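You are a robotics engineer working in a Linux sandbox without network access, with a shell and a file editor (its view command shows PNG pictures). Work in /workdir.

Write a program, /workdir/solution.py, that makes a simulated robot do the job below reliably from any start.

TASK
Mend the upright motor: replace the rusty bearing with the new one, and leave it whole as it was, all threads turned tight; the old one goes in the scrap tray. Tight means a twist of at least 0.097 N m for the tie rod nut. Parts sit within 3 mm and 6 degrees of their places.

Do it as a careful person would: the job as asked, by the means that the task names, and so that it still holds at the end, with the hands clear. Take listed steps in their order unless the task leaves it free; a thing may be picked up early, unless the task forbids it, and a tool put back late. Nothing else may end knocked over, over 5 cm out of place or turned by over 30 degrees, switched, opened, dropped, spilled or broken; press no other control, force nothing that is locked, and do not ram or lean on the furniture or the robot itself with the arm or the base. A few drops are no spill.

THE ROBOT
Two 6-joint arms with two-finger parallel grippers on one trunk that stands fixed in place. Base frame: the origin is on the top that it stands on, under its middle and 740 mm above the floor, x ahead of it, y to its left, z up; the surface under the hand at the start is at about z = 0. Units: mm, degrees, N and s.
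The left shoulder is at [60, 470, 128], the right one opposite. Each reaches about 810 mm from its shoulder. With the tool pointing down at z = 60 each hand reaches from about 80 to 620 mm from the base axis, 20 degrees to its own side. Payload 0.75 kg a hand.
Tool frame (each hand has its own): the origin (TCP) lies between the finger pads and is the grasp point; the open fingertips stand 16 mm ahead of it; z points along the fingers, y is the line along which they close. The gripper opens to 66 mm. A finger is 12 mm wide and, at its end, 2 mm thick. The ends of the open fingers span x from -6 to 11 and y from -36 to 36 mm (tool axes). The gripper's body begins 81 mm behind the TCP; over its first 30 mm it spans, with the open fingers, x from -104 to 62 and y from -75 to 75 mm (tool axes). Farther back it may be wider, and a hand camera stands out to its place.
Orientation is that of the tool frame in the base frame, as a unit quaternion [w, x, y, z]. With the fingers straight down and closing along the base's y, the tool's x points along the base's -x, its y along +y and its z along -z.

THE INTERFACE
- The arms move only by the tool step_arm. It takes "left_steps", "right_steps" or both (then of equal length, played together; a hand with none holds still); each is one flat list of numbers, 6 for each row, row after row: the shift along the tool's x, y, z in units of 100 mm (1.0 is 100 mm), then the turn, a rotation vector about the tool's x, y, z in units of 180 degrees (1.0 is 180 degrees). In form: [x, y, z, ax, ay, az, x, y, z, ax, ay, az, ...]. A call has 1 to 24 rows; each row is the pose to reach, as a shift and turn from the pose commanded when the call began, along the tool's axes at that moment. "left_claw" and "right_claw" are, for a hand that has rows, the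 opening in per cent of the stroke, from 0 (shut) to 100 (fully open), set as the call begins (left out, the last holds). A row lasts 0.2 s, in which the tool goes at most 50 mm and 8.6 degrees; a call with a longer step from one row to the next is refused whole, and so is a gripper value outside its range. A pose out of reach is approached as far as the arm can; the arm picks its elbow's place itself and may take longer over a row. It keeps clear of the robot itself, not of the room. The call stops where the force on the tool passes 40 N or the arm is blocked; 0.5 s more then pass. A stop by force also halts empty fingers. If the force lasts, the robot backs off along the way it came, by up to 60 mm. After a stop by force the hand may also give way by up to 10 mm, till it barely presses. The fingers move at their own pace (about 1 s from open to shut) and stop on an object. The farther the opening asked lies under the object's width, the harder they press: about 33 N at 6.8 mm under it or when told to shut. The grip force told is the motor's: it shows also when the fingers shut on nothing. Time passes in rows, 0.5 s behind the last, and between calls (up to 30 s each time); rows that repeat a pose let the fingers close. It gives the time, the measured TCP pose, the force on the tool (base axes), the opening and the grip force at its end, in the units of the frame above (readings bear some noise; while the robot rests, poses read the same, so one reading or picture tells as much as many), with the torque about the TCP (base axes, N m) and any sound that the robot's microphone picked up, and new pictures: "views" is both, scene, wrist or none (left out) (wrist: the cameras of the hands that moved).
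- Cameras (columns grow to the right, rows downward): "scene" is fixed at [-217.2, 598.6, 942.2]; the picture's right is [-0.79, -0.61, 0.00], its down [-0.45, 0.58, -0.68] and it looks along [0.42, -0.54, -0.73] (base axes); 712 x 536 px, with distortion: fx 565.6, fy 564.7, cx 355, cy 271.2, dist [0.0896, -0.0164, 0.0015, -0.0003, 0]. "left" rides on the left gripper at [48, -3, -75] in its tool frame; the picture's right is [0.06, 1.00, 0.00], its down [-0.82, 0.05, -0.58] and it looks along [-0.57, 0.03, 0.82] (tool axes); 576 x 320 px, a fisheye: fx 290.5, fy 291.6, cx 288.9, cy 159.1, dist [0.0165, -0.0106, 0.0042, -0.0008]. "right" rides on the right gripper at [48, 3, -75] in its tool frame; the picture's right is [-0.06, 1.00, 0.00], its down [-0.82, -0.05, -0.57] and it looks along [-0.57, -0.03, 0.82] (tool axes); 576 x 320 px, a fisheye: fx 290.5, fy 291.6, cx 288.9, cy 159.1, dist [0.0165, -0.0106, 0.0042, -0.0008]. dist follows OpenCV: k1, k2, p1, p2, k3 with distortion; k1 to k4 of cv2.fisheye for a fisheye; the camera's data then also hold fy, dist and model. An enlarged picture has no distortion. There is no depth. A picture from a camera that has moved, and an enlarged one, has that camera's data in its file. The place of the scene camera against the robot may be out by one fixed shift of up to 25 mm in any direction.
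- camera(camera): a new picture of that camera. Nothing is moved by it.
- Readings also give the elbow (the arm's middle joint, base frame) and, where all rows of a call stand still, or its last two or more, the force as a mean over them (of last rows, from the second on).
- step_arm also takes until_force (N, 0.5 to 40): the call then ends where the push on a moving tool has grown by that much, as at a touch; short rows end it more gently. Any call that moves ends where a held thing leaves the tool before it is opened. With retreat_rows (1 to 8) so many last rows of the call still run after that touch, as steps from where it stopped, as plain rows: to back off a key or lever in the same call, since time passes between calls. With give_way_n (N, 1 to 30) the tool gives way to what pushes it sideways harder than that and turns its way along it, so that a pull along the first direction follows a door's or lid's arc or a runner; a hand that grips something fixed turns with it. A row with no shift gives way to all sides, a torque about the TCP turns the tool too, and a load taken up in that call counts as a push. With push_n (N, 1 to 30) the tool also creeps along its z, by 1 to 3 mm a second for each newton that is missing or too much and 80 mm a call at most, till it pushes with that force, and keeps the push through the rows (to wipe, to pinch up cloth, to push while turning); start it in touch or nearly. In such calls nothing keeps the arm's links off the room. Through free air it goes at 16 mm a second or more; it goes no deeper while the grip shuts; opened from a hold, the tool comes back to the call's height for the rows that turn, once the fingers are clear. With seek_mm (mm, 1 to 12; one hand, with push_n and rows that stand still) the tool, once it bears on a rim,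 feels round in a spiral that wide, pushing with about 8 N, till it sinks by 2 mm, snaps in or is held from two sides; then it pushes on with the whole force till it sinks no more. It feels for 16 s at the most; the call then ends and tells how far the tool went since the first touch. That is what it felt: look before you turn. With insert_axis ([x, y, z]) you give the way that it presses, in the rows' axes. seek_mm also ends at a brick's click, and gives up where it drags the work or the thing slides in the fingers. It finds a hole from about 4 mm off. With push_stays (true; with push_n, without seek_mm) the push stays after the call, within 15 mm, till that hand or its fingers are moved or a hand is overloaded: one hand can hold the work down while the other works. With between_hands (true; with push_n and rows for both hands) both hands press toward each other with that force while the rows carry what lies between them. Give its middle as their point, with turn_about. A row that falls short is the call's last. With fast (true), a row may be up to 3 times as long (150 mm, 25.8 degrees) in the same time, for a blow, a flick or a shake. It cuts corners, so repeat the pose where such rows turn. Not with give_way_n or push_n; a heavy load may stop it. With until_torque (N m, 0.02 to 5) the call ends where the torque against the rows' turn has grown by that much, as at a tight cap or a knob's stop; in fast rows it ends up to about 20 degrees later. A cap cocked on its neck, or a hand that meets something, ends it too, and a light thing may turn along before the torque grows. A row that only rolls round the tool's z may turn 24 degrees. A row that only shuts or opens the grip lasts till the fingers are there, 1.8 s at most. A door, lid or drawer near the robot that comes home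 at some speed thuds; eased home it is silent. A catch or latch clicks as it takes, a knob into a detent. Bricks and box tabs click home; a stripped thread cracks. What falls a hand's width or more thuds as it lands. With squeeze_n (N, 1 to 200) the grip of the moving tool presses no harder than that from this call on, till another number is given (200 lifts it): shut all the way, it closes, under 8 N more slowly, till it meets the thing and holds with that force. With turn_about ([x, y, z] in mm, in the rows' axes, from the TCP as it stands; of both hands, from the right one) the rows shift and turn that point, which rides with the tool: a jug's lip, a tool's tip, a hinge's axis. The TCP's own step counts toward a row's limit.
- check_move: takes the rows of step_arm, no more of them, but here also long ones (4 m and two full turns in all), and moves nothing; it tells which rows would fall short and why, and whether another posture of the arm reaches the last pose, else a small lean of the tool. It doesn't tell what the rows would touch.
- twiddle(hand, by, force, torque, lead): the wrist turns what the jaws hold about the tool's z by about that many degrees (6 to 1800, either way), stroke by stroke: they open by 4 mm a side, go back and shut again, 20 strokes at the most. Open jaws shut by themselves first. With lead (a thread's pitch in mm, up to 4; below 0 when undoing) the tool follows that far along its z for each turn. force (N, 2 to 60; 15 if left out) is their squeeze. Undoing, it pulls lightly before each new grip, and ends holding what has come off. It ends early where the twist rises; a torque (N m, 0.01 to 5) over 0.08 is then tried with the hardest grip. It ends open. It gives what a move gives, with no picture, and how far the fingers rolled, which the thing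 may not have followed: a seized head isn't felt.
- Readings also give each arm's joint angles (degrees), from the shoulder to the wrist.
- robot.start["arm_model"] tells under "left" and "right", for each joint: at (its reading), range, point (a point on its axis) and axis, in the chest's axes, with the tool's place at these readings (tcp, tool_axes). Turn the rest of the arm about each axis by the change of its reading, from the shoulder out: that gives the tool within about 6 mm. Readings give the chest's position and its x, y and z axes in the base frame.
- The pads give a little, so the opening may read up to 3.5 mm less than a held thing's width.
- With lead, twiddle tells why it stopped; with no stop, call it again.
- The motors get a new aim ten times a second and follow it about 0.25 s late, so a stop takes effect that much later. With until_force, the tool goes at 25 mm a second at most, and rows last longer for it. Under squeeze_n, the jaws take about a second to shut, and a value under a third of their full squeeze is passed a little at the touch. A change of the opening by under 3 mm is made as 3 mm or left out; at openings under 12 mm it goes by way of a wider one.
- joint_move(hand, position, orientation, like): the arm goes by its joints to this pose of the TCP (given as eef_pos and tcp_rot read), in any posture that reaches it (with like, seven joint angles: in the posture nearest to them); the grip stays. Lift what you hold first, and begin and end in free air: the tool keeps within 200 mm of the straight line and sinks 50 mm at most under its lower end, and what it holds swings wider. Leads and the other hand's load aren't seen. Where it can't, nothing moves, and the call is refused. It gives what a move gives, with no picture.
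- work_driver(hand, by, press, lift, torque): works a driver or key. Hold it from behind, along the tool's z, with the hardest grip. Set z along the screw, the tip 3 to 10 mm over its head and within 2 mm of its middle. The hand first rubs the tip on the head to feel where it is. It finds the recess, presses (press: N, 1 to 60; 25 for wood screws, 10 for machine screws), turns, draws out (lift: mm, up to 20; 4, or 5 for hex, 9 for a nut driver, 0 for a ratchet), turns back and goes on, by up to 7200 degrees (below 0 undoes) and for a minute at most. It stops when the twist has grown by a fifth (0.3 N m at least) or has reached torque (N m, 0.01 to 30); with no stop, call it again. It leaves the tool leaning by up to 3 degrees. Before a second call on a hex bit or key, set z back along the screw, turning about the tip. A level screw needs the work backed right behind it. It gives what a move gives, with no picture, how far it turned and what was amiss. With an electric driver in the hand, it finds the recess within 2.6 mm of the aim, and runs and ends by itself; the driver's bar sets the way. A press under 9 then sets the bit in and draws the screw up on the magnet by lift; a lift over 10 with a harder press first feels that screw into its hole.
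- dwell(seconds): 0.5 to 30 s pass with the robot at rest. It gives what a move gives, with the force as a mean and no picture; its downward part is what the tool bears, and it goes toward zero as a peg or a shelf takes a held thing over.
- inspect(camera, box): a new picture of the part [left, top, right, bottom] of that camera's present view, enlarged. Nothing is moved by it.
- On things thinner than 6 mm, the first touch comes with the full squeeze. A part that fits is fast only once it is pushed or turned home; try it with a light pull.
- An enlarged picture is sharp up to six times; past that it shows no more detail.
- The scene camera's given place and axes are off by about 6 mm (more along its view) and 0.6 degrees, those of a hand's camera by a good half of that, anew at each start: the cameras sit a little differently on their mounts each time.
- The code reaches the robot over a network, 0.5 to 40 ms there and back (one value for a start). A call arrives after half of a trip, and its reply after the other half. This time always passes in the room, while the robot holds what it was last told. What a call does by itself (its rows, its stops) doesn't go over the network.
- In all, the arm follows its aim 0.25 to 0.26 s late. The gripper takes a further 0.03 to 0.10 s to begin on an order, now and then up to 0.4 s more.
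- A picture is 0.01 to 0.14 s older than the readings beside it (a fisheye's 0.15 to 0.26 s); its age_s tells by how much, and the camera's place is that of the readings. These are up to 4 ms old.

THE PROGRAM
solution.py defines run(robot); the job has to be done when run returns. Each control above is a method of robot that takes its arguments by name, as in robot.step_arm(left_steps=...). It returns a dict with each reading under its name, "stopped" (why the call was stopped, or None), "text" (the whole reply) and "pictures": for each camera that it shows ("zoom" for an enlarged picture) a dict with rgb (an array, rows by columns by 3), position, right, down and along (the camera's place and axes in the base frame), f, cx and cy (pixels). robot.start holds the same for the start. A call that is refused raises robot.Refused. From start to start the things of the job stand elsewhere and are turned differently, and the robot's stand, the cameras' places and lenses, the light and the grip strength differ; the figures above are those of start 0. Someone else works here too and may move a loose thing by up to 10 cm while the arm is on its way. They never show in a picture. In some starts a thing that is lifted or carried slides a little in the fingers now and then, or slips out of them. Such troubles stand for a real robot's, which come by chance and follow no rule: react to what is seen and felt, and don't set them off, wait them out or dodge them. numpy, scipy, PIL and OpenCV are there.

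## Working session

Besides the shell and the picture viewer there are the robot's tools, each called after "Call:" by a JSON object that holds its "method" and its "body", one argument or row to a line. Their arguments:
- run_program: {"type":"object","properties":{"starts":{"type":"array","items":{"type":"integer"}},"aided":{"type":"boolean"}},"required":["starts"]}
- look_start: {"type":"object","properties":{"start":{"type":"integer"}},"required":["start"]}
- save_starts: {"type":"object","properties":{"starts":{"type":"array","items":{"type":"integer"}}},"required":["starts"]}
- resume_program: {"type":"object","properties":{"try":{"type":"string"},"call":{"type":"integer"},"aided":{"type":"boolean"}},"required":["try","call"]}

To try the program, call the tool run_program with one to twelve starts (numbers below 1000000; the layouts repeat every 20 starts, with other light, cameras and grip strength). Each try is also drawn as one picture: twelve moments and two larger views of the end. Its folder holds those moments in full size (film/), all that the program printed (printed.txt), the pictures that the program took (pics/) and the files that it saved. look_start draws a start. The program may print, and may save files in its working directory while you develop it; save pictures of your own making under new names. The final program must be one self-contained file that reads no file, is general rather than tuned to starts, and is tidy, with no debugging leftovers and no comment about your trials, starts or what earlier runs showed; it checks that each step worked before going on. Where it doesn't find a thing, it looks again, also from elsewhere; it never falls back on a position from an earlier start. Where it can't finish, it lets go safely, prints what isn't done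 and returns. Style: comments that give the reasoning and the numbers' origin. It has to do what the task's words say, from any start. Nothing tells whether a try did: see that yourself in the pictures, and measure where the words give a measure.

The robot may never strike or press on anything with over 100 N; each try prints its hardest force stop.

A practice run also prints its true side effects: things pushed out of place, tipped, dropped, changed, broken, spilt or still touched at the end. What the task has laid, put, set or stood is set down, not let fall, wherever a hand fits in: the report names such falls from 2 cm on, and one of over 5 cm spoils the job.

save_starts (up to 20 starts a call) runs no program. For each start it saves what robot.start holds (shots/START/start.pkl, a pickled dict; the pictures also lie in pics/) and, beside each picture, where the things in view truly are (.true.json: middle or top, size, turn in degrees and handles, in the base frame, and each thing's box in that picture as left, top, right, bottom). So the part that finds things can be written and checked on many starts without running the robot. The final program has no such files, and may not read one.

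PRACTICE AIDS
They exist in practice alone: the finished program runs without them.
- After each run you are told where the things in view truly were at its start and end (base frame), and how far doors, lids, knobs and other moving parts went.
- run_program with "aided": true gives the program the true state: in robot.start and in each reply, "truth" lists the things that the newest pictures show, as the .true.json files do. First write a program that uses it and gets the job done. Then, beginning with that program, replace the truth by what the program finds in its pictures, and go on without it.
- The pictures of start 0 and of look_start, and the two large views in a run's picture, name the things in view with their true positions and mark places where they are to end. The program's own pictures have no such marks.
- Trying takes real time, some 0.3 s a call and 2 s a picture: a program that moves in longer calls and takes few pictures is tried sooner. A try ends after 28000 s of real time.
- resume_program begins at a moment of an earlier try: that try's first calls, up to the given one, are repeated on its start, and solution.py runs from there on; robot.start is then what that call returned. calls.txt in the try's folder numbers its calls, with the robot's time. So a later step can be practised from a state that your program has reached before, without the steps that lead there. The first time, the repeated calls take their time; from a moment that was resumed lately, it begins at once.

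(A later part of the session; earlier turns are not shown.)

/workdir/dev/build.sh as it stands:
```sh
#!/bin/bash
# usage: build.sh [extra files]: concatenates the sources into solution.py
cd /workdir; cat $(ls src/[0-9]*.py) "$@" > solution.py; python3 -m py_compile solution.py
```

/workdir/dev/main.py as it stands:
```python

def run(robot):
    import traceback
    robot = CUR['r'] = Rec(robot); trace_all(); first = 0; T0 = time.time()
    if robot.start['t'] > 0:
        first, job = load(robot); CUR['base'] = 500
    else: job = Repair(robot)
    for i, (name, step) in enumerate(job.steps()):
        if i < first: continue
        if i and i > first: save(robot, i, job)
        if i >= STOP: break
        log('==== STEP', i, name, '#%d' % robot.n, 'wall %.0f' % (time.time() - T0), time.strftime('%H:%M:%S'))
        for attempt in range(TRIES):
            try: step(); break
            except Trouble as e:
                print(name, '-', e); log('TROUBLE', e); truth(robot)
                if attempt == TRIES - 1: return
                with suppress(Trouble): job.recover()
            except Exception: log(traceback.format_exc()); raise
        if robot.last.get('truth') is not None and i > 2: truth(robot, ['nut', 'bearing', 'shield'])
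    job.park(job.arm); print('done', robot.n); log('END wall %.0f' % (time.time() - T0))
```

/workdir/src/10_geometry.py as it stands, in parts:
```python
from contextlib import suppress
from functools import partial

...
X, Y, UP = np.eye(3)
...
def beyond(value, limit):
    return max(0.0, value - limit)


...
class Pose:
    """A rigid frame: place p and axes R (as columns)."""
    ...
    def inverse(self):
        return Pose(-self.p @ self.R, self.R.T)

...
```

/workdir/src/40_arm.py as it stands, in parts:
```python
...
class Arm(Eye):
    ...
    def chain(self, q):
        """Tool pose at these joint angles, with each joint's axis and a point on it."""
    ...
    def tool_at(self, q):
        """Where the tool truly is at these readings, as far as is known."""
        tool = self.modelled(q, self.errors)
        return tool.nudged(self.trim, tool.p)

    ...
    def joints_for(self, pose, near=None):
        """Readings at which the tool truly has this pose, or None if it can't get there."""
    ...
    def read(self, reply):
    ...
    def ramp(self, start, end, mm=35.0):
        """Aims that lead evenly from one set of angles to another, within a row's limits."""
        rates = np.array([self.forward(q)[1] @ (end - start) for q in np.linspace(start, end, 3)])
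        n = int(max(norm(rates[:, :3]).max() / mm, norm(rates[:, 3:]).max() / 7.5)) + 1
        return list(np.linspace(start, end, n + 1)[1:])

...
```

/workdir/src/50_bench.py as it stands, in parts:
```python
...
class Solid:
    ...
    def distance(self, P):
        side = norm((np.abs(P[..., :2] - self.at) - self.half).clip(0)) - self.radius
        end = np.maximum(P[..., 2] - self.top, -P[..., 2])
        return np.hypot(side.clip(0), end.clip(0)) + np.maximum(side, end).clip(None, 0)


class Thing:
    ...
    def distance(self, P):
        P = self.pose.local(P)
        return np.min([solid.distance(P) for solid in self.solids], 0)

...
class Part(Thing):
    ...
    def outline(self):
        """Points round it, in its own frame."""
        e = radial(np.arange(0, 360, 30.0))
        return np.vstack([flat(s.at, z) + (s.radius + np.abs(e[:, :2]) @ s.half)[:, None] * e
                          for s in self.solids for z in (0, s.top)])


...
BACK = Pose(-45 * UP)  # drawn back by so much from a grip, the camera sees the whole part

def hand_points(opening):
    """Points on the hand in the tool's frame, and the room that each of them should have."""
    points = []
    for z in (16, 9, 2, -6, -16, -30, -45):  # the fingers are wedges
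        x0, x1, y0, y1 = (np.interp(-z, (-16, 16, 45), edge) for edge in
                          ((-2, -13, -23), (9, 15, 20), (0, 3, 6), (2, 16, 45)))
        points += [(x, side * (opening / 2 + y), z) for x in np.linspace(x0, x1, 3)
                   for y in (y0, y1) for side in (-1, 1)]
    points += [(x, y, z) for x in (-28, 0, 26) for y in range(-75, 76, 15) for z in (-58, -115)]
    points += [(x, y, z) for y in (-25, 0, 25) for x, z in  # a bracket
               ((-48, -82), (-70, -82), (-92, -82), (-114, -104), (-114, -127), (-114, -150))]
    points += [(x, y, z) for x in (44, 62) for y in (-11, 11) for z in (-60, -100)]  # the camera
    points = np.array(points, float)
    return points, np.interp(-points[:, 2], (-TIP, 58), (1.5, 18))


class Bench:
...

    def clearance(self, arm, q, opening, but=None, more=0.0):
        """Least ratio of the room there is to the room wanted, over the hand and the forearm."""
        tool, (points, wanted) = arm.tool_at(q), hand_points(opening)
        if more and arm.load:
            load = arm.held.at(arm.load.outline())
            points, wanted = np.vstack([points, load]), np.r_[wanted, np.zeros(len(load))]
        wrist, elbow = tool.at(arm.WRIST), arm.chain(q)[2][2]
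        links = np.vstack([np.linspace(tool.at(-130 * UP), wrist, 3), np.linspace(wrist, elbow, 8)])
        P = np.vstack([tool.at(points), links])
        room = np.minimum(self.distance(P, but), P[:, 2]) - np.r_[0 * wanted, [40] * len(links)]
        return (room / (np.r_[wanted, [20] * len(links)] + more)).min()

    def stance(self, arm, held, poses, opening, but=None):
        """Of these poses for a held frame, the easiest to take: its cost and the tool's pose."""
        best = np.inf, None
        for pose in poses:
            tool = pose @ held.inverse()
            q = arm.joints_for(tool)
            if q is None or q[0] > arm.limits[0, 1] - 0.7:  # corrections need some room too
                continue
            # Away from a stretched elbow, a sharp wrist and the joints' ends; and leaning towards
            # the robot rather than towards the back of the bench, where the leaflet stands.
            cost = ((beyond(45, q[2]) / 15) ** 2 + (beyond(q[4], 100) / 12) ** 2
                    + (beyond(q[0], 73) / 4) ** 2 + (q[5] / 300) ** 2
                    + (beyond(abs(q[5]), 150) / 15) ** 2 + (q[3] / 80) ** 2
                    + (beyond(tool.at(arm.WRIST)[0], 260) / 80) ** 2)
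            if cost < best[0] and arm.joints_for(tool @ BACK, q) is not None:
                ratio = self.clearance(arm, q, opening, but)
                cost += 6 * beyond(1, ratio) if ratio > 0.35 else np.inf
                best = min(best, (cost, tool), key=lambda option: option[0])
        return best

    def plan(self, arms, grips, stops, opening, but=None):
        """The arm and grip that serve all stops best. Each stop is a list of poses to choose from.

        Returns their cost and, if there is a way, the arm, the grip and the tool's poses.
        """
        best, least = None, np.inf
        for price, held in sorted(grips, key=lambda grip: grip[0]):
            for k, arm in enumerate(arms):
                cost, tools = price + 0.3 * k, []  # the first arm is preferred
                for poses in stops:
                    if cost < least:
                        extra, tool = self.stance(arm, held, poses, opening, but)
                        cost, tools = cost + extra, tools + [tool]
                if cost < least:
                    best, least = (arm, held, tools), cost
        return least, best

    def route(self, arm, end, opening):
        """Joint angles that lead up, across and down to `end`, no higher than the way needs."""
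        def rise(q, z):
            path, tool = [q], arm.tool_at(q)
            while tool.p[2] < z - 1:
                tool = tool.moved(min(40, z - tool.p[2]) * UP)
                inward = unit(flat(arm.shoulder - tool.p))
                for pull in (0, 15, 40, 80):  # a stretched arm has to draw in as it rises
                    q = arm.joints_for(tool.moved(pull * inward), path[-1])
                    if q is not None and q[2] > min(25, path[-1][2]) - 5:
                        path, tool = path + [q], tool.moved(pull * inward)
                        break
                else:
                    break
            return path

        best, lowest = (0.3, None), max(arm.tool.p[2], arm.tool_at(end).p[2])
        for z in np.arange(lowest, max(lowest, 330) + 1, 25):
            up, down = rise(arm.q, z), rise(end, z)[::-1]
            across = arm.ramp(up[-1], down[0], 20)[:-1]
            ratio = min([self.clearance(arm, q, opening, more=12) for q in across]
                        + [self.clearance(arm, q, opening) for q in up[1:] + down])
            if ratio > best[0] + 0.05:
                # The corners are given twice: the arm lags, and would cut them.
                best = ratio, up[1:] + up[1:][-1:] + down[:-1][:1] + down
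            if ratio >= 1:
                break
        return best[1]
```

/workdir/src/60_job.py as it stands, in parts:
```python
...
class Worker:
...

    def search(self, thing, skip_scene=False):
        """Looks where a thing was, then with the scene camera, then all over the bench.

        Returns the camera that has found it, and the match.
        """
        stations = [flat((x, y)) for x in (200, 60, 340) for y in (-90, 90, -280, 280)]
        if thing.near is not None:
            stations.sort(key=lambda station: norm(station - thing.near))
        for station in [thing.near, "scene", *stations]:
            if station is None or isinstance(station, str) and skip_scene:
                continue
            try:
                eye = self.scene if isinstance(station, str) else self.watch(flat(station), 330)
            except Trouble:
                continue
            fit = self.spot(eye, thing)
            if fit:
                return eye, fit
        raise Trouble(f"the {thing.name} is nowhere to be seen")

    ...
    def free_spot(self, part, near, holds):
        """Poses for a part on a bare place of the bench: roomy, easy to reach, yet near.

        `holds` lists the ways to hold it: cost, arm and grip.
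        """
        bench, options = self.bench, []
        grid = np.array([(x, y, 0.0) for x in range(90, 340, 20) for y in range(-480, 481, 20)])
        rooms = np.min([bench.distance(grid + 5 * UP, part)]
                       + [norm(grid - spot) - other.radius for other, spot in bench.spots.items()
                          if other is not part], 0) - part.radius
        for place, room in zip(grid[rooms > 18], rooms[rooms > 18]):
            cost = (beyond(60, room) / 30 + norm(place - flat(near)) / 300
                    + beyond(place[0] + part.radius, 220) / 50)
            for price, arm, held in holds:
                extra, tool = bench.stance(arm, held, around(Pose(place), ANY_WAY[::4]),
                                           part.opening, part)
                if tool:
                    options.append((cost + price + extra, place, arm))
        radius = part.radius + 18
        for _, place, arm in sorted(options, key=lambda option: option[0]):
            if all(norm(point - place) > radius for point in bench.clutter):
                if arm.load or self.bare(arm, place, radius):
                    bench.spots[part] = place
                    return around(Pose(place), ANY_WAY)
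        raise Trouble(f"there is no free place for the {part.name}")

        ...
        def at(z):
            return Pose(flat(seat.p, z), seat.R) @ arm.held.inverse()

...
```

```bash
cd /workdir; python3 - <<'EOF'
import re
p='src/50_bench.py'; s=open(p).read()
old=s[s.index("    def clearance(self"):s.index("    def plan(self, arms")]
new='''    def clearance(self, arm, q, opening, but=None, more=0.0):
        """Least ratio of the room there is to the room wanted, over the hand and the forearm."""
        tool, (points, wanted) = arm.tool_at(q), hand_points(round(opening))
        if more and arm.load:
            load = arm.held.at(arm.load.outline())
            points, wanted = np.vstack([points, load]), np.r_[wanted, np.zeros(len(load))]
        wrist, elbow = tool.at(arm.WRIST), arm.chain(q)[2][2]
        links = np.vstack([np.linspace(tool.at(-130 * UP), wrist, 3), np.linspace(wrist, elbow, 8)])
        P = np.vstack([tool.at(points), links])
        room = np.minimum(self.distance(P, but), P[:, 2]) - np.r_[0 * wanted, [40] * len(links)]
        return (room / (np.r_[wanted, [20] * len(links)] + more)).min()

    @staticmethod
    def overreach(tool):
        """How far the hand reaches into the back of the bench, where the leaflet's easel stands.

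        That is 265 mm high and leans away by half of its height.
        """
        x, _, z = tool.at(hand_points(66)[0]).T
        return beyond((x - z / 2)[z < 280].max(initial=0), 245)

    def stance(self, arm, held, poses, opening, but=None):
        """Of these poses for a held frame, the easiest to take: its cost and the tool's pose."""
        best = np.inf, None
        for pose in poses:
            tool = pose @ held.inverse()
            q = arm.joints_for(tool)
            if q is None or q[0] > arm.limits[0, 1] - 0.7:  # corrections need some room too
                continue
            # Away from a stretched elbow, a sharp wrist, the joints' ends and the leaflet.
            cost = ((beyond(45, q[2]) / 15) ** 2 + (beyond(q[4], 100) / 12) ** 2
                    + (beyond(q[0], 73) / 4) ** 2 + (q[5] / 300) ** 2
                    + (beyond(abs(q[5]), 150) / 15) ** 2 + (q[3] / 80) ** 2
                    + (self.overreach(tool) / 30) ** 2)
            if cost < best[0] and arm.joints_for(tool @ BACK, q) is not None:
                ratio = self.clearance(arm, q, opening, but)
                cost += 6 * beyond(1, ratio) if ratio > 0.35 else np.inf
                best = min(best, (cost, tool), key=lambda option: option[0])
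        return best

'''
s=s.replace(old,new)
old=s[s.index("        best, lowest = (0.3, None)"):]
new='''        def straight(a, b):
            """Turning the joints evenly would swing the hand out round the shoulder."""
            path = arm.ramp(a, b, 20)
            places = np.linspace(arm.tool_at(a).p, arm.tool_at(b).p, len(path) + 1)[1:-1]
            pulled = [arm.joints_for(Pose(p, arm.tool_at(q).R), q) for p, q in zip(places, path)]
            return path[:-1] if any(q is None for q in pulled) else pulled

        best, lowest = (0.3, None), max(arm.tool.p[2], arm.tool_at(end).p[2])
        for z in np.arange(lowest, max(lowest, 330) + 1, 25):
            up, down = rise(arm.q, z), rise(end, z)[::-1]
            across = straight(up[-1], down[0])
            ratio = min([self.clearance(arm, q, opening, more=12) for q in across]
                        + [1 - self.overreach(arm.tool_at(q)) / 200 for q in across]
                        + [self.clearance(arm, q, opening) for q in up[1:] + down])
            if ratio > best[0] + 0.05:
                # The corners are given twice: the arm lags, and would cut them.
                best = ratio, up[1:] + up[1:][-1:] + across + down[:-1][:1] + down
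            if ratio >= 1:
                break
        return best[1]
'''
s=s.replace(old,new)
s=s.replace('def hand_points(opening):','@lru_cache\ndef hand_points(opening):')
open(p,'w').write(s)
p='src/10_geometry.py'; s=open(p).read()
s=s.replace('from functools import partial','from functools import lru_cache, partial')
open(p,'w').write(s)
p='src/60_job.py'; s=open(p).read()
s=s.replace('for x in (200, 60, 340) for y in (-90, 90, -280, 280)]','for x in (220, 70) for y in (-90, 90, -280, 280)]')
s=s.replace('for x in range(90, 340, 20)','for x in range(50, 340, 20)')
s=s.replace('def search(self, thing, skip_scene=False):','def search(self, thing):')
s=s.replace('if station is None or isinstance(station, str) and skip_scene:','if station is None:')
open(p,'w').write(s)
EOF
(python3 dev/plansim.py 0 0 3 4 5 6 7 8 9 10 > /tmp/a.txt 2>&1 &  python3 dev/plansim.py 0 11 12 13 14 15 16 17 18 19 > /tmp/b.txt 2>&1; wait); cat /tmp/a.txt /tmp/b.txt
```

```text
 0 ok leaf(188, 'take the end shield off', array([191., 298.,  30.])) cpu7 | end:l0/0.1 end:r16/1.4 bare[190 300] fir:l0/0.0 bare[210 420] sec:l0/0.0 bare[210 480] end:l0/0.1 end:r16/1.4 bare[190 300] end:l0/0.1 rus:r16/1.1 new:r40/5.7 new:l0/0.3 end:l0/0.1 fir:l0/0.0 fir:l0/0.0 sec:l0/0.0 sec:l0/0.0
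 3 ok leaf(128, 'take the first nut off', array([210., 380.,  17.])) cpu8 | end:l8/0.2 end:r12/0.6 bare[150 260] fir:l1/0.8 bare[210 380] sec:r7/23.1 bare[ 210 -120] end:l8/0.2 end:r12/0.6 bare[150 260] end:l8/0.2 rus:r16/1.0 new:r16/0.7 new:l8/0.5 end:l8/0.2 fir:l4/0.1 fir:l1/0.8 sec:r12/0.8 sec:r7/22.3
 4 ok leaf(65, 'put the rusty bearing in the scrap tray', array([156.,  48., 154.])) cpu8 | end:l8/0.2 end:r12/0.6 bare[150 260] fir:l1/0.8 bare[210 380] sec:r7/23.1 bare[ 170 -100] end:l8/0.2 end:r12/0.6 bare[150 260] end:l8/0.2 rus:r16/1.0 new:r44/7.1 new:l8/0.5 end:l8/0.2 fir:l4/0.1 fir:l1/0.8 sec:r12/0.8 sec:r7/22.3
 5 ok leaf(129, 'take the end shield off', array([191., 298.,  30.])) cpu8 | end:l0/0.1 end:r16/1.4 bare[190 300] fir:l0/0.0 bare[210 -60] sec:l0/0.0 bare[210 420] end:l0/0.1 end:r16/1.4 bare[190 300] end:l0/0.1 rus:r16/1.0 new:l8/3.7 new:l0/0.0 end:l0/0.1 fir:l0/0.1 fir:l0/0.0 sec:l0/0.0 sec:l0/0.0
 6 ok leaf(102, 'put the new bearing on', array([219., -38.,  19.])) cpu7 | end:l0/0.1 end:r16/1.4 bare[190 300] fir:l0/0.0 bare[210 420] sec:l0/0.0 bare[210 -80] end:l0/0.1 end:r16/1.4 bare[190 300] end:l0/0.1 rus:r16/1.2 new:l4/0.8 new:l0/0.0 end:l0/0.1 fir:l0/0.0 fir:l0/0.0 sec:l4/0.2 sec:l0/0.0
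 7 ok leaf(84, 'take the end shield off', array([191., 298.,  30.])) cpu7 | end:l0/0.1 end:r16/1.4 bare[190 300] fir:l0/0.0 bare[210 -40] sec:l0/0.0 bare[210 -80] end:l0/0.1 end:r16/1.4 bare[190 300] end:l0/0.1 rus:r16/1.2 new:r16/0.8 new:l0/0.3 end:l0/0.1 fir:l0/0.2 fir:l0/0.0 sec:l4/0.2 sec:l0/0.0
 8 ok leaf(60, 'take the second nut off', array([210., 480.,  17.])) cpu7 | end:l0/0.1 end:r16/1.4 bare[190 300] fir:l0/0.0 bare[210 420] sec:l0/0.0 bare[210 480] end:l0/0.1 end:r16/1.4 bare[190 300] end:l0/0.1 rus:r12/1.1 new:r28/1.8 new:l0/0.3 end:l0/0.1 fir:l0/0.0 fir:l0/0.0 sec:l0/0.0 sec:l0/0.0
 9 ok leaf(45, 'take the second nut off', array([190., 340.,  17.])) cpu9 | end:l0/0.1 end:r16/1.4 bare[190 300]NO bare[  70 -240] fir:l0/0.3 bare[170 260] sec:l0/0.0 bare[190 340] end:l0/0.1 end:r16/1.4 bare[  70 -240] end:r16/1.5 rus:r16/0.8 new:r40/5.9 new:l0/0.3 end:r16/1.8 fir:l0/0.3 fir:l0/0.0 sec:l0/0.0 sec:l0/0.0
10 ok leaf(89, 'put the new bearing on', array([217., -55.,  19.])) cpu7 | end:l0/0.1 end:r16/1.4 bare[190 300] fir:l0/0.0 bare[210 420] sec:l0/0.0 bare[210 480] end:l0/0.1 end:r16/1.4 bare[190 300] end:l0/0.1 rus:r16/1.2 new:l0/0.5 new:l0/0.0 end:l0/0.1 fir:l0/0.0 fir:l0/0.0 sec:l0/0.0 sec:l0/0.0
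11 ok leaf(117, 'take the first nut off', array([210., 340.,  17.])) cpu7 | end:r0/0.1 end:l0/0.1 bare[130 220] fir:l0/0.0 bare[210 340] sec:r0/0.3 bare[ 110 -300] end:r0/0.1 end:l0/0.1 bare[130 220] end:l4/0.1 rus:r0/0.3 new:r24/1.3 new:r0/0.0 end:l4/0.4 fir:l0/0.0 fir:l0/0.0 sec:r0/0.3 sec:r0/0.0
12 ok leaf(131, 'take the second nut off', array([210., 440.,  17.])) cpu8 | end:l0/0.1 end:r0/0.5 bare[150 260] fir:l0/0.0 bare[210 380] sec:l0/0.1 bare[210 440] end:l0/0.1 end:r0/0.5 bare[150 260] end:l0/0.1 rus:r8/0.8 new:r20/0.9 new:r4/0.1 end:l0/0.4 fir:l0/0.0 fir:l0/0.0 sec:l4/0.1 sec:l0/0.1
13 ok leaf(150, 'put the end shield on', array([203.,  50., 157.])) cpu8 | end:l0/0.1 end:r0/0.5 bare[150 260] fir:l0/0.0 bare[210 380] sec:l0/0.1 bare[210 440] end:l0/0.1 end:r0/0.5 bare[150 260] end:l0/0.1 rus:r4/0.6 new:r4/0.1 new:r4/0.1 end:l0/0.4 fir:l0/0.0 fir:l0/0.0 sec:l4/0.1 sec:l0/0.1
14 ok leaf(74, 'take the second nut off', array([190., 340.,  17.])) cpu9 | end:l0/0.1 end:r16/1.4 bare[  70 -220] fir:l0/0.3 bare[170 260] sec:l0/0.0 bare[190 340] end:l0/0.1 end:r16/1.4 bare[  70 -220] end:r16/1.6 rus:r16/0.8 new:r24/1.7 new:l0/0.3 end:r16/1.9 fir:l0/0.3 fir:l0/0.0 sec:l0/0.0 sec:l0/0.0
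15 ok leaf(69, 'take the second nut off', array([210., 420.,  17.])) cpu7 | end:l0/0.1 end:r16/1.4 bare[190 300] fir:l0/0.0 bare[210 -60] sec:l0/0.0 bare[210 420] end:l0/0.1 end:r16/1.4 bare[190 300] end:l0/0.1 rus:r16/1.2 new:r16/0.9 new:l0/0.3 end:l0/0.1 fir:l0/0.1 fir:l0/0.0 sec:l0/0.0 sec:l0/0.0
16 ok leaf(88, 'take the end shield off', array([191., 298.,  30.])) cpu7 | end:l0/0.1 end:r16/1.4 bare[190 300] fir:l0/0.0 bare[210 -40] sec:l0/0.0 bare[230 -80] end:l0/0.1 end:r16/1.4 bare[190 300] end:l0/0.1 rus:r16/1.2 new:r16/0.7 new:l0/0.3 end:l0/0.1 fir:l0/0.2 fir:l0/0.0 sec:l0/0.2 sec:l0/0.0
17 ok leaf(84, 'take the end shield off', array([192., 297.,  30.])) cpu8 | end:l4/0.1 end:r24/1.7 bare[190 300] fir:l0/0.0 bare[210 -60] sec:l6/17.3 bare[ 210 -100] end:l4/0.1 end:r24/1.7 bare[190 300] end:l4/0.1 rus:r20/2.2 new:r20/1.1 new:l4/0.4 end:l4/0.1 fir:l0/0.1 fir:l0/0.0 sec:l8/0.8 sec:l6/16.5
18 ok leaf(151, 'take the end shield off', array([191., 298.,  30.])) cpu8 | end:l0/0.1 end:r16/1.4 bare[190 300] fir:l0/0.0 bare[210 -40] sec:l0/0.0 bare[210 -80] end:l0/0.1 end:r16/1.4 bare[190 300] end:l0/0.1 rus:r16/1.0 new:r28/2.4 new:l0/0.3 end:l0/0.1 fir:l0/0.2 fir:l0/0.0 sec:l4/0.3 sec:l0/0.0
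19 ok leaf(119, 'take the end shield off', array([191., 298.,  30.])) cpu7 | end:l0/0.1 end:r16/1.4 bare[190 300] fir:l0/0.0 bare[210 -60] sec:l0/0.0 bare[210 420] end:l0/0.1 end:r16/1.4 bare[190 300] end:l0/0.1 rus:r16/1.2 new:r32/2.4 new:l0/0.3 end:l0/0.1 fir:l0/0.1 fir:l0/0.0 sec:l0/0.0 sec:l0/0.0
```

```bash
cd /workdir; echo "STOP, TRIES = 99, 3" > dev/opt.py; dev/build.sh dev/harness.py dev/trace.py dev/opt.py dev/main.py; df -h /workdir | tail -1; du -sh runs
```

```text
/dev/vda        252G  3.2G   78G   4% /
1.6G	runs
```

Call:
{"method": "run_program", "body": {
  "starts": [0,3,4,5,6,7,8,9,10,11,12,14],
  "aided": true
}}

```text
start 0: the program ran to its end; ended at 688 s after 477 calls; force stops 0; side effects: none; picture: runs/031_start0/film.png
truly, at the start (base frame, mm): ribbed end shield middle [200.0, 100.0, 139.0], turned -90.0 degrees; new bearing middle [27.0, -95.0, 6.0], turned -101.0 degrees; tie rod nut middle [200.0, 168.0, 142.0], turned -90.0 degrees; tie rod nut middle [200.0, 32.0, 142.0], turned -90.0 degrees; scrap tray top [213.0, -157.0, 4.0], turned -52.0 degrees; scrap tray middle [213.0, -157.0, 16.0], turned -52.0 degrees; leaflet middle [567.0, 304.0, 133.0], turned -88.0 degrees
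truly, at the end (base frame, mm): ribbed end shield middle [192.0, 301.0, 14.0], turned -134.0 degrees; new bearing middle [27.0, -95.0, 6.0], turned -101.0 degrees; tie rod nut middle [207.0, 477.0, 6.0], turned 105.0 degrees; rusty bearing middle [198.0, 74.0, 134.0], turned 97.0 degrees; scrap tray top [213.0, -157.0, 4.0], turned -52.0 degrees; scrap tray middle [213.0, -157.0, 16.0], turned -52.0 degrees; leaflet middle [567.0, 304.0, 133.0], turned -88.0 degrees
take the second nut off - something is under the second nut
put the rusty bearing in the scrap tray - no hand gets at [ 208. -156.    4.]
put the rusty bearing in the scrap tray - the rusty bearing is nowhere to be seen
put the rusty bearing in the scrap tray - the rusty bearing is nowhere to be seen

start 3: the program ran to its end; ended at 600 s after 407 calls; force stops 0; side effects: none; picture: runs/031_start3/film.png
truly, at the start (base frame, mm): ribbed end shield middle [150.0, 50.0, 139.0], turned -90.0 degrees; new bearing middle [132.0, -89.0, 6.0], turned -54.0 degrees; tie rod nut middle [150.0, 118.0, 142.0], turned -90.0 degrees; tie rod nut middle [150.0, -18.0, 142.0], turned -90.0 degrees; scrap tray top [200.0, -250.0, 4.0], turned -90.0 degrees; scrap tray middle [200.0, -250.0, 16.0], turned -90.0 degrees; leaflet middle [481.0, 256.0, 133.0], turned -93.0 degrees
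truly, at the end (base frame, mm): ribbed end shield middle [143.0, 51.0, 159.0], turned -93.0 degrees; new bearing middle [132.0, -89.0, 6.0], turned -54.0 degrees; tie rod nut middle [209.0, 385.0, 6.0], turned 16.0 degrees; tie rod nut middle [216.0, -114.0, 6.0], turned -30.0 degrees; scrap tray top [200.0, -250.0, 4.0], turned -90.0 degrees; scrap tray middle [200.0, -250.0, 16.0], turned -90.0 degrees; leaflet middle [481.0, 256.0, 133.0], turned -93.0 degrees
take the end shield off - the left arm was stopped: stopped in row 5 (left hand): the held thing left the tool; the commanded pose is now the measured one
take the end shield off - the end shield is nowhere to be seen
take the end shield off - the end shield is nowhere to be seen

start 4: the program ran to its end; ended at 984 s after 755 calls; force stops 0; side effects: none; picture: runs/031_start4/film.png
truly, at the start (base frame, mm): ribbed end shield middle [150.0, 50.0, 139.0], turned -90.0 degrees; new bearing middle [3.0, -141.0, 6.0], turned -80.0 degrees; tie rod nut middle [150.0, 118.0, 142.0], turned -90.0 degrees; tie rod nut middle [150.0, -18.0, 142.0], turned -90.0 degrees; scrap tray top [200.0, -250.0, 4.0], turned -90.0 degrees; scrap tray middle [200.0, -250.0, 16.0], turned -90.0 degrees; leaflet middle [411.0, 279.0, 133.0], turned -103.0 degrees
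truly, at the end (base frame, mm): ribbed end shield middle [150.0, 50.0, 139.0], turned -90.0 degrees; tie rod nut middle [150.0, 118.0, 141.0], turned -79.0 degrees; tie rod nut middle [150.0, -18.0, 141.0], turned 90.0 degrees; rusty bearing middle [202.0, -248.0, 10.0], turned 90.0 degrees; scrap tray top [200.0, -250.0, 4.0], turned -90.0 degrees; leaflet middle [411.0, 279.0, 133.0], turned -103.0 degrees; scrap tray middle [200.0, -250.0, 16.0], turned -90.0 degrees
take the second nut off - no hand gets at [ 190. -120.    0.]
done 755

start 5: the program ran to its end; ended at 1071 s after 828 calls; force stops 0; side effects: none; picture: runs/031_start5/film.png
truly, at the start (base frame, mm): ribbed end shield middle [200.0, 100.0, 139.0], turned -90.0 degrees; new bearing middle [293.0, -49.0, 6.0], turned 24.0 degrees; tie rod nut middle [200.0, 168.0, 142.0], turned -90.0 degrees; tie rod nut middle [200.0, 32.0, 142.0], turned -90.0 degrees; scrap tray top [153.0, -210.0, 4.0], turned -174.0 degrees; leaflet middle [515.0, 328.0, 133.0], turned -104.0 degrees; scrap tray middle [153.0, -210.0, 16.0], turned -174.0 degrees
truly, at the end (base frame, mm): ribbed end shield middle [200.0, 100.0, 139.0], turned -90.0 degrees; tie rod nut middle [200.0, 168.0, 141.0], turned -17.0 degrees; tie rod nut middle [200.0, 32.0, 141.0], turned -17.0 degrees; rusty bearing middle [154.0, -211.0, 10.0], turned 59.0 degrees; scrap tray top [153.0, -210.0, 4.0], turned -174.0 degrees; leaflet middle [515.0, 328.0, 133.0], turned -104.0 degrees; scrap tray middle [153.0, -210.0, 16.0], turned -174.0 degrees
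take the end shield off - the end shield did not come away: stopped in row 14 (left hand): the held thing left the tool; the commanded pose is now the measured one
put the new bearing on - the new bearing is not seated
done 828

start 6: the program ran to its end; ended at 848 s after 651 calls; force stops 0; side effects: none; picture: runs/031_start6/film.png
truly, at the start (base frame, mm): ribbed end shield middle [200.0, 100.0, 139.0], turned -90.0 degrees; new bearing middle [221.0, -35.0, 6.0], turned 42.0 degrees; tie rod nut middle [200.0, 168.0, 142.0], turned -90.0 degrees; tie rod nut middle [200.0, 32.0, 142.0], turned -90.0 degrees; scrap tray top [250.0, -200.0, 4.0], turned -90.0 degrees; leaflet middle [479.0, 272.0, 133.0], turned -104.0 degrees; scrap tray middle [250.0, -200.0, 16.0], turned -90.0 degrees
truly, at the end (base frame, mm): ribbed end shield middle [200.0, 100.0, 139.0], turned -90.0 degrees; tie rod nut middle [200.0, 168.0, 141.0], turned -78.0 degrees; tie rod nut middle [214.0, 469.0, 6.0], turned 86.0 degrees; rusty bearing middle [253.0, -200.0, 10.0], turned 160.0 degrees; scrap tray top [251.0, -200.0, 4.0], turned -90.0 degrees; leaflet middle [479.0, 272.0, 133.0], turned -104.0 degrees; scrap tray middle [251.0, -200.0, 16.0], turned -90.0 degrees
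screw the second nut tight - the hand has met something on its way to the second nut
screw the second nut tight - the hand has met something on its way to the second nut
screw the second nut tight - the hand has met something on its way to the second nut

start 7: the program ran to its end; ended at 977 s after 767 calls; force stops 0; side effects: none; picture: runs/031_start7/film.png
truly, at the start (base frame, mm): ribbed end shield middle [200.0, 100.0, 139.0], turned -90.0 degrees; new bearing middle [133.0, -52.0, 6.0], turned 50.0 degrees; tie rod nut middle [200.0, 168.0, 142.0], turned -90.0 degrees; tie rod nut middle [200.0, 32.0, 142.0], turned -90.0 degrees; scrap tray top [250.0, -200.0, 4.0], turned -90.0 degrees; scrap tray middle [250.0, -200.0, 16.0], turned -90.0 degrees; leaflet middle [439.0, 403.0, 133.0], turned -77.0 degrees
truly, at the end (base frame, mm): ribbed end shield middle [200.0, 100.0, 139.0], turned -90.0 degrees; tie rod nut middle [200.0, 168.0, 141.0], turned -20.0 degrees; tie rod nut middle [200.0, 32.0, 141.0], turned -17.0 degrees; rusty bearing middle [250.0, -199.0, 10.0], turned 164.0 degrees; scrap tray top [250.0, -200.0, 4.0], turned -90.0 degrees; leaflet middle [439.0, 403.0, 133.0], turned -77.0 degrees; scrap tray middle [250.0, -200.0, 16.0], turned -90.0 degrees
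done 767

start 8: the program ran to its end; ended at 618 s after 457 calls; force stops 0; side effects: rb worn was dropped, not set down; picture: runs/031_start8/film.png
truly, at the start (base frame, mm): ribbed end shield middle [200.0, 100.0, 139.0], turned -90.0 degrees; new bearing middle [69.0, -78.0, 6.0], turned -169.0 degrees; tie rod nut middle [200.0, 168.0, 142.0], turned -90.0 degrees; tie rod nut middle [200.0, 32.0, 142.0], turned -90.0 degrees; scrap tray top [219.0, -143.0, 4.0], turned -97.0 degrees; scrap tray middle [219.0, -143.0, 16.0], turned -97.0 degrees; leaflet middle [444.0, 422.0, 133.0], turned -76.0 degrees
truly, at the end (base frame, mm): ribbed end shield middle [182.0, 300.0, 14.0], turned -150.0 degrees; new bearing middle [69.0, -78.0, 6.0], turned -169.0 degrees; tie rod nut middle [203.0, 421.0, 6.0], turned 15.0 degrees; tie rod nut middle [193.0, 496.0, 7.0], turned 51.0 degrees; rusty bearing middle [131.0, 244.0, 11.0], turned -122.0 degrees; scrap tray top [219.0, -143.0, 4.0], turned -97.0 degrees; leaflet middle [444.0, 422.0, 133.0], turned -76.0 degrees; scrap tray middle [219.0, -143.0, 16.0], turned -97.0 degrees
take the first nut off - something is under the first nut
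take the second nut off - something is under the second nut
put the rusty bearing in the scrap tray - no hand gets at [ 226. -143.    4.]
put the rusty bearing in the scrap tray - the rusty bearing is nowhere to be seen
put the rusty bearing in the scrap tray - the rusty bearing is nowhere to be seen

start 9: the program ran to its end; ended at 673 s after 463 calls; force stops 0; side effects: none; picture: runs/031_start9/film.png
truly, at the start (base frame, mm): ribbed end shield middle [200.0, 100.0, 139.0], turned -90.0 degrees; new bearing middle [15.0, -113.0, 6.0], turned -19.0 degrees; tie rod nut middle [200.0, 168.0, 142.0], turned -90.0 degrees; tie rod nut middle [200.0, 32.0, 142.0], turned -90.0 degrees; scrap tray top [225.0, -129.0, 4.0], turned 70.0 degrees; scrap tray middle [225.0, -129.0, 16.0], turned 70.0 degrees; leaflet middle [393.0, 489.0, 133.0], turned -95.0 degrees
truly, at the end (base frame, mm): ribbed end shield middle [95.0, -273.0, 14.0], turned 23.0 degrees; new bearing middle [200.0, 100.0, 141.0], turned -81.0 degrees; tie rod nut middle [161.0, 265.0, 6.0], turned 34.0 degrees; rusty bearing middle [227.0, -130.0, 10.0], turned 138.0 degrees; scrap tray top [225.0, -129.0, 4.0], turned 70.0 degrees; leaflet middle [393.0, 489.0, 133.0], turned -95.0 degrees; scrap tray middle [225.0, -129.0, 16.0], turned 70.0 degrees
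put the new bearing on - the new bearing is not seated
put the end shield on - the right arm was stopped: stopped in row 5 (right hand): the held thing left the tool; the commanded pose is now the measured one
put the end shield on - no hand gets at [  48. -272.    0.]
put the end shield on - no hand gets at [  48. -272.    0.]

start 10: the program ran to its end; ended at 985 s after 769 calls; force stops 0; side effects: none; picture: runs/031_start10/film.png
truly, at the start (base frame, mm): ribbed end shield middle [200.0, 100.0, 139.0], turned -90.0 degrees; new bearing middle [215.0, -53.0, 6.0], turned -170.0 degrees; tie rod nut middle [200.0, 168.0, 142.0], turned -90.0 degrees; tie rod nut middle [200.0, 32.0, 142.0], turned -90.0 degrees; scrap tray top [250.0, -200.0, 4.0], turned -90.0 degrees; leaflet middle [457.0, 277.0, 133.0], turned -100.0 degrees; scrap tray middle [250.0, -200.0, 16.0], turned -90.0 degrees
truly, at the end (base frame, mm): ribbed end shield middle [200.0, 100.0, 139.0], turned -91.0 degrees; tie rod nut middle [200.0, 168.0, 141.0], turned -34.0 degrees; tie rod nut middle [200.0, 32.0, 141.0], turned -31.0 degrees; rusty bearing middle [252.0, -197.0, 10.0], turned 164.0 degrees; scrap tray top [250.0, -200.0, 4.0], turned -90.0 degrees; leaflet middle [457.0, 277.0, 133.0], turned -100.0 degrees; scrap tray middle [250.0, -200.0, 16.0], turned -90.0 degrees
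done 769

start 11: the program ran to its end; ended at 936 s after 740 calls; force stops 0; side effects: none; picture: runs/031_start11/film.png
truly, at the start (base frame, mm): ribbed end shield middle [200.0, 0.0, 139.0], turned -90.0 degrees; new bearing middle [33.0, -255.0, 6.0], turned 133.0 degrees; tie rod nut middle [200.0, 68.0, 142.0], turned -90.0 degrees; tie rod nut middle [200.0, -68.0, 142.0], turned -90.0 degrees; scrap tray top [208.0, -206.0, 4.0], turned 103.0 degrees; scrap tray middle [208.0, -206.0, 16.0], turned 103.0 degrees; leaflet middle [485.0, 229.0, 133.0], turned -85.0 degrees
truly, at the end (base frame, mm): ribbed end shield middle [200.0, 0.0, 139.0], turned -90.0 degrees; tie rod nut middle [200.0, 68.0, 141.0], turned -15.0 degrees; tie rod nut middle [200.0, -68.0, 141.0], turned -14.0 degrees; rusty bearing middle [208.0, -206.0, 10.0], turned 15.0 degrees; scrap tray top [208.0, -206.0, 4.0], turned 103.0 degrees; leaflet middle [485.0, 229.0, 133.0], turned -85.0 degrees; scrap tray middle [208.0, -206.0, 16.0], turned 103.0 degrees
done 740

start 12: the program ran to its end; ended at 656 s after 488 calls; force stops 0; side effects: none; picture: runs/031_start12/film.png
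truly, at the start (base frame, mm): ribbed end shield middle [200.0, 50.0, 139.0], turned -90.0 degrees; new bearing middle [88.0, -122.0, 6.0], turned -111.0 degrees; tie rod nut middle [200.0, 118.0, 142.0], turned -90.0 degrees; tie rod nut middle [200.0, -18.0, 142.0], turned -90.0 degrees; scrap tray top [248.0, -126.0, 4.0], turned 62.0 degrees; scrap tray middle [248.0, -126.0, 16.0], turned 62.0 degrees; leaflet middle [501.0, 328.0, 133.0], turned -85.0 degrees
truly, at the end (base frame, mm): ribbed end shield middle [147.0, 262.0, 14.0], turned -150.0 degrees; new bearing middle [200.0, 50.0, 141.0], turned -111.0 degrees; tie rod nut middle [205.0, 385.0, 6.0], turned 15.0 degrees; tie rod nut middle [190.0, 459.0, 7.0], turned 49.0 degrees; rusty bearing middle [250.0, -124.0, 10.0], turned 120.0 degrees; scrap tray top [248.0, -126.0, 4.0], turned 62.0 degrees; scrap tray middle [248.0, -126.0, 16.0], turned 62.0 degrees; leaflet middle [501.0, 328.0, 133.0], turned -85.0 degrees
take the second nut off - something is under the second nut
put the new bearing on - the new bearing is not seated
put the new bearing on - the new bearing is not seated
put the new bearing on - the new bearing is not seated

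start 14: the program ran to its end; ended at 514 s after 342 calls; force stops 0; side effects: none; picture: runs/031_start14/film.png
truly, at the start (base frame, mm): ribbed end shield middle [200.0, 100.0, 139.0], turned -90.0 degrees; new bearing middle [84.0, -43.0, 6.0], turned -103.0 degrees; tie rod nut middle [200.0, 168.0, 142.0], turned -90.0 degrees; tie rod nut middle [200.0, 32.0, 142.0], turned -90.0 degrees; scrap tray top [244.0, -107.0, 4.0], turned -74.0 degrees; leaflet middle [388.0, 444.0, 133.0], turned -72.0 degrees
truly, at the end (base frame, mm): ribbed end shield middle [85.0, -221.0, 14.0], turned -15.0 degrees; new bearing middle [85.0, 51.0, 6.0], turned -92.0 degrees; tie rod nut middle [165.0, 260.0, 6.0], turned -30.0 degrees; tie rod nut middle [184.0, 341.0, 6.0], turned 15.0 degrees; rusty bearing middle [246.0, -108.0, 10.0], turned 164.0 degrees; scrap tray top [244.0, -107.0, 4.0], turned -74.0 degrees; leaflet middle [388.0, 444.0, 133.0], turned -72.0 degrees; scrap tray middle [244.0, -107.0, 16.0], turned -74.0 degrees
put the new bearing on - no hand gets at [90. 51.  1.]
put the new bearing on - no hand gets at [90. 51.  1.]
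put the new bearing on - no hand gets at [90. 51.  1.]
```

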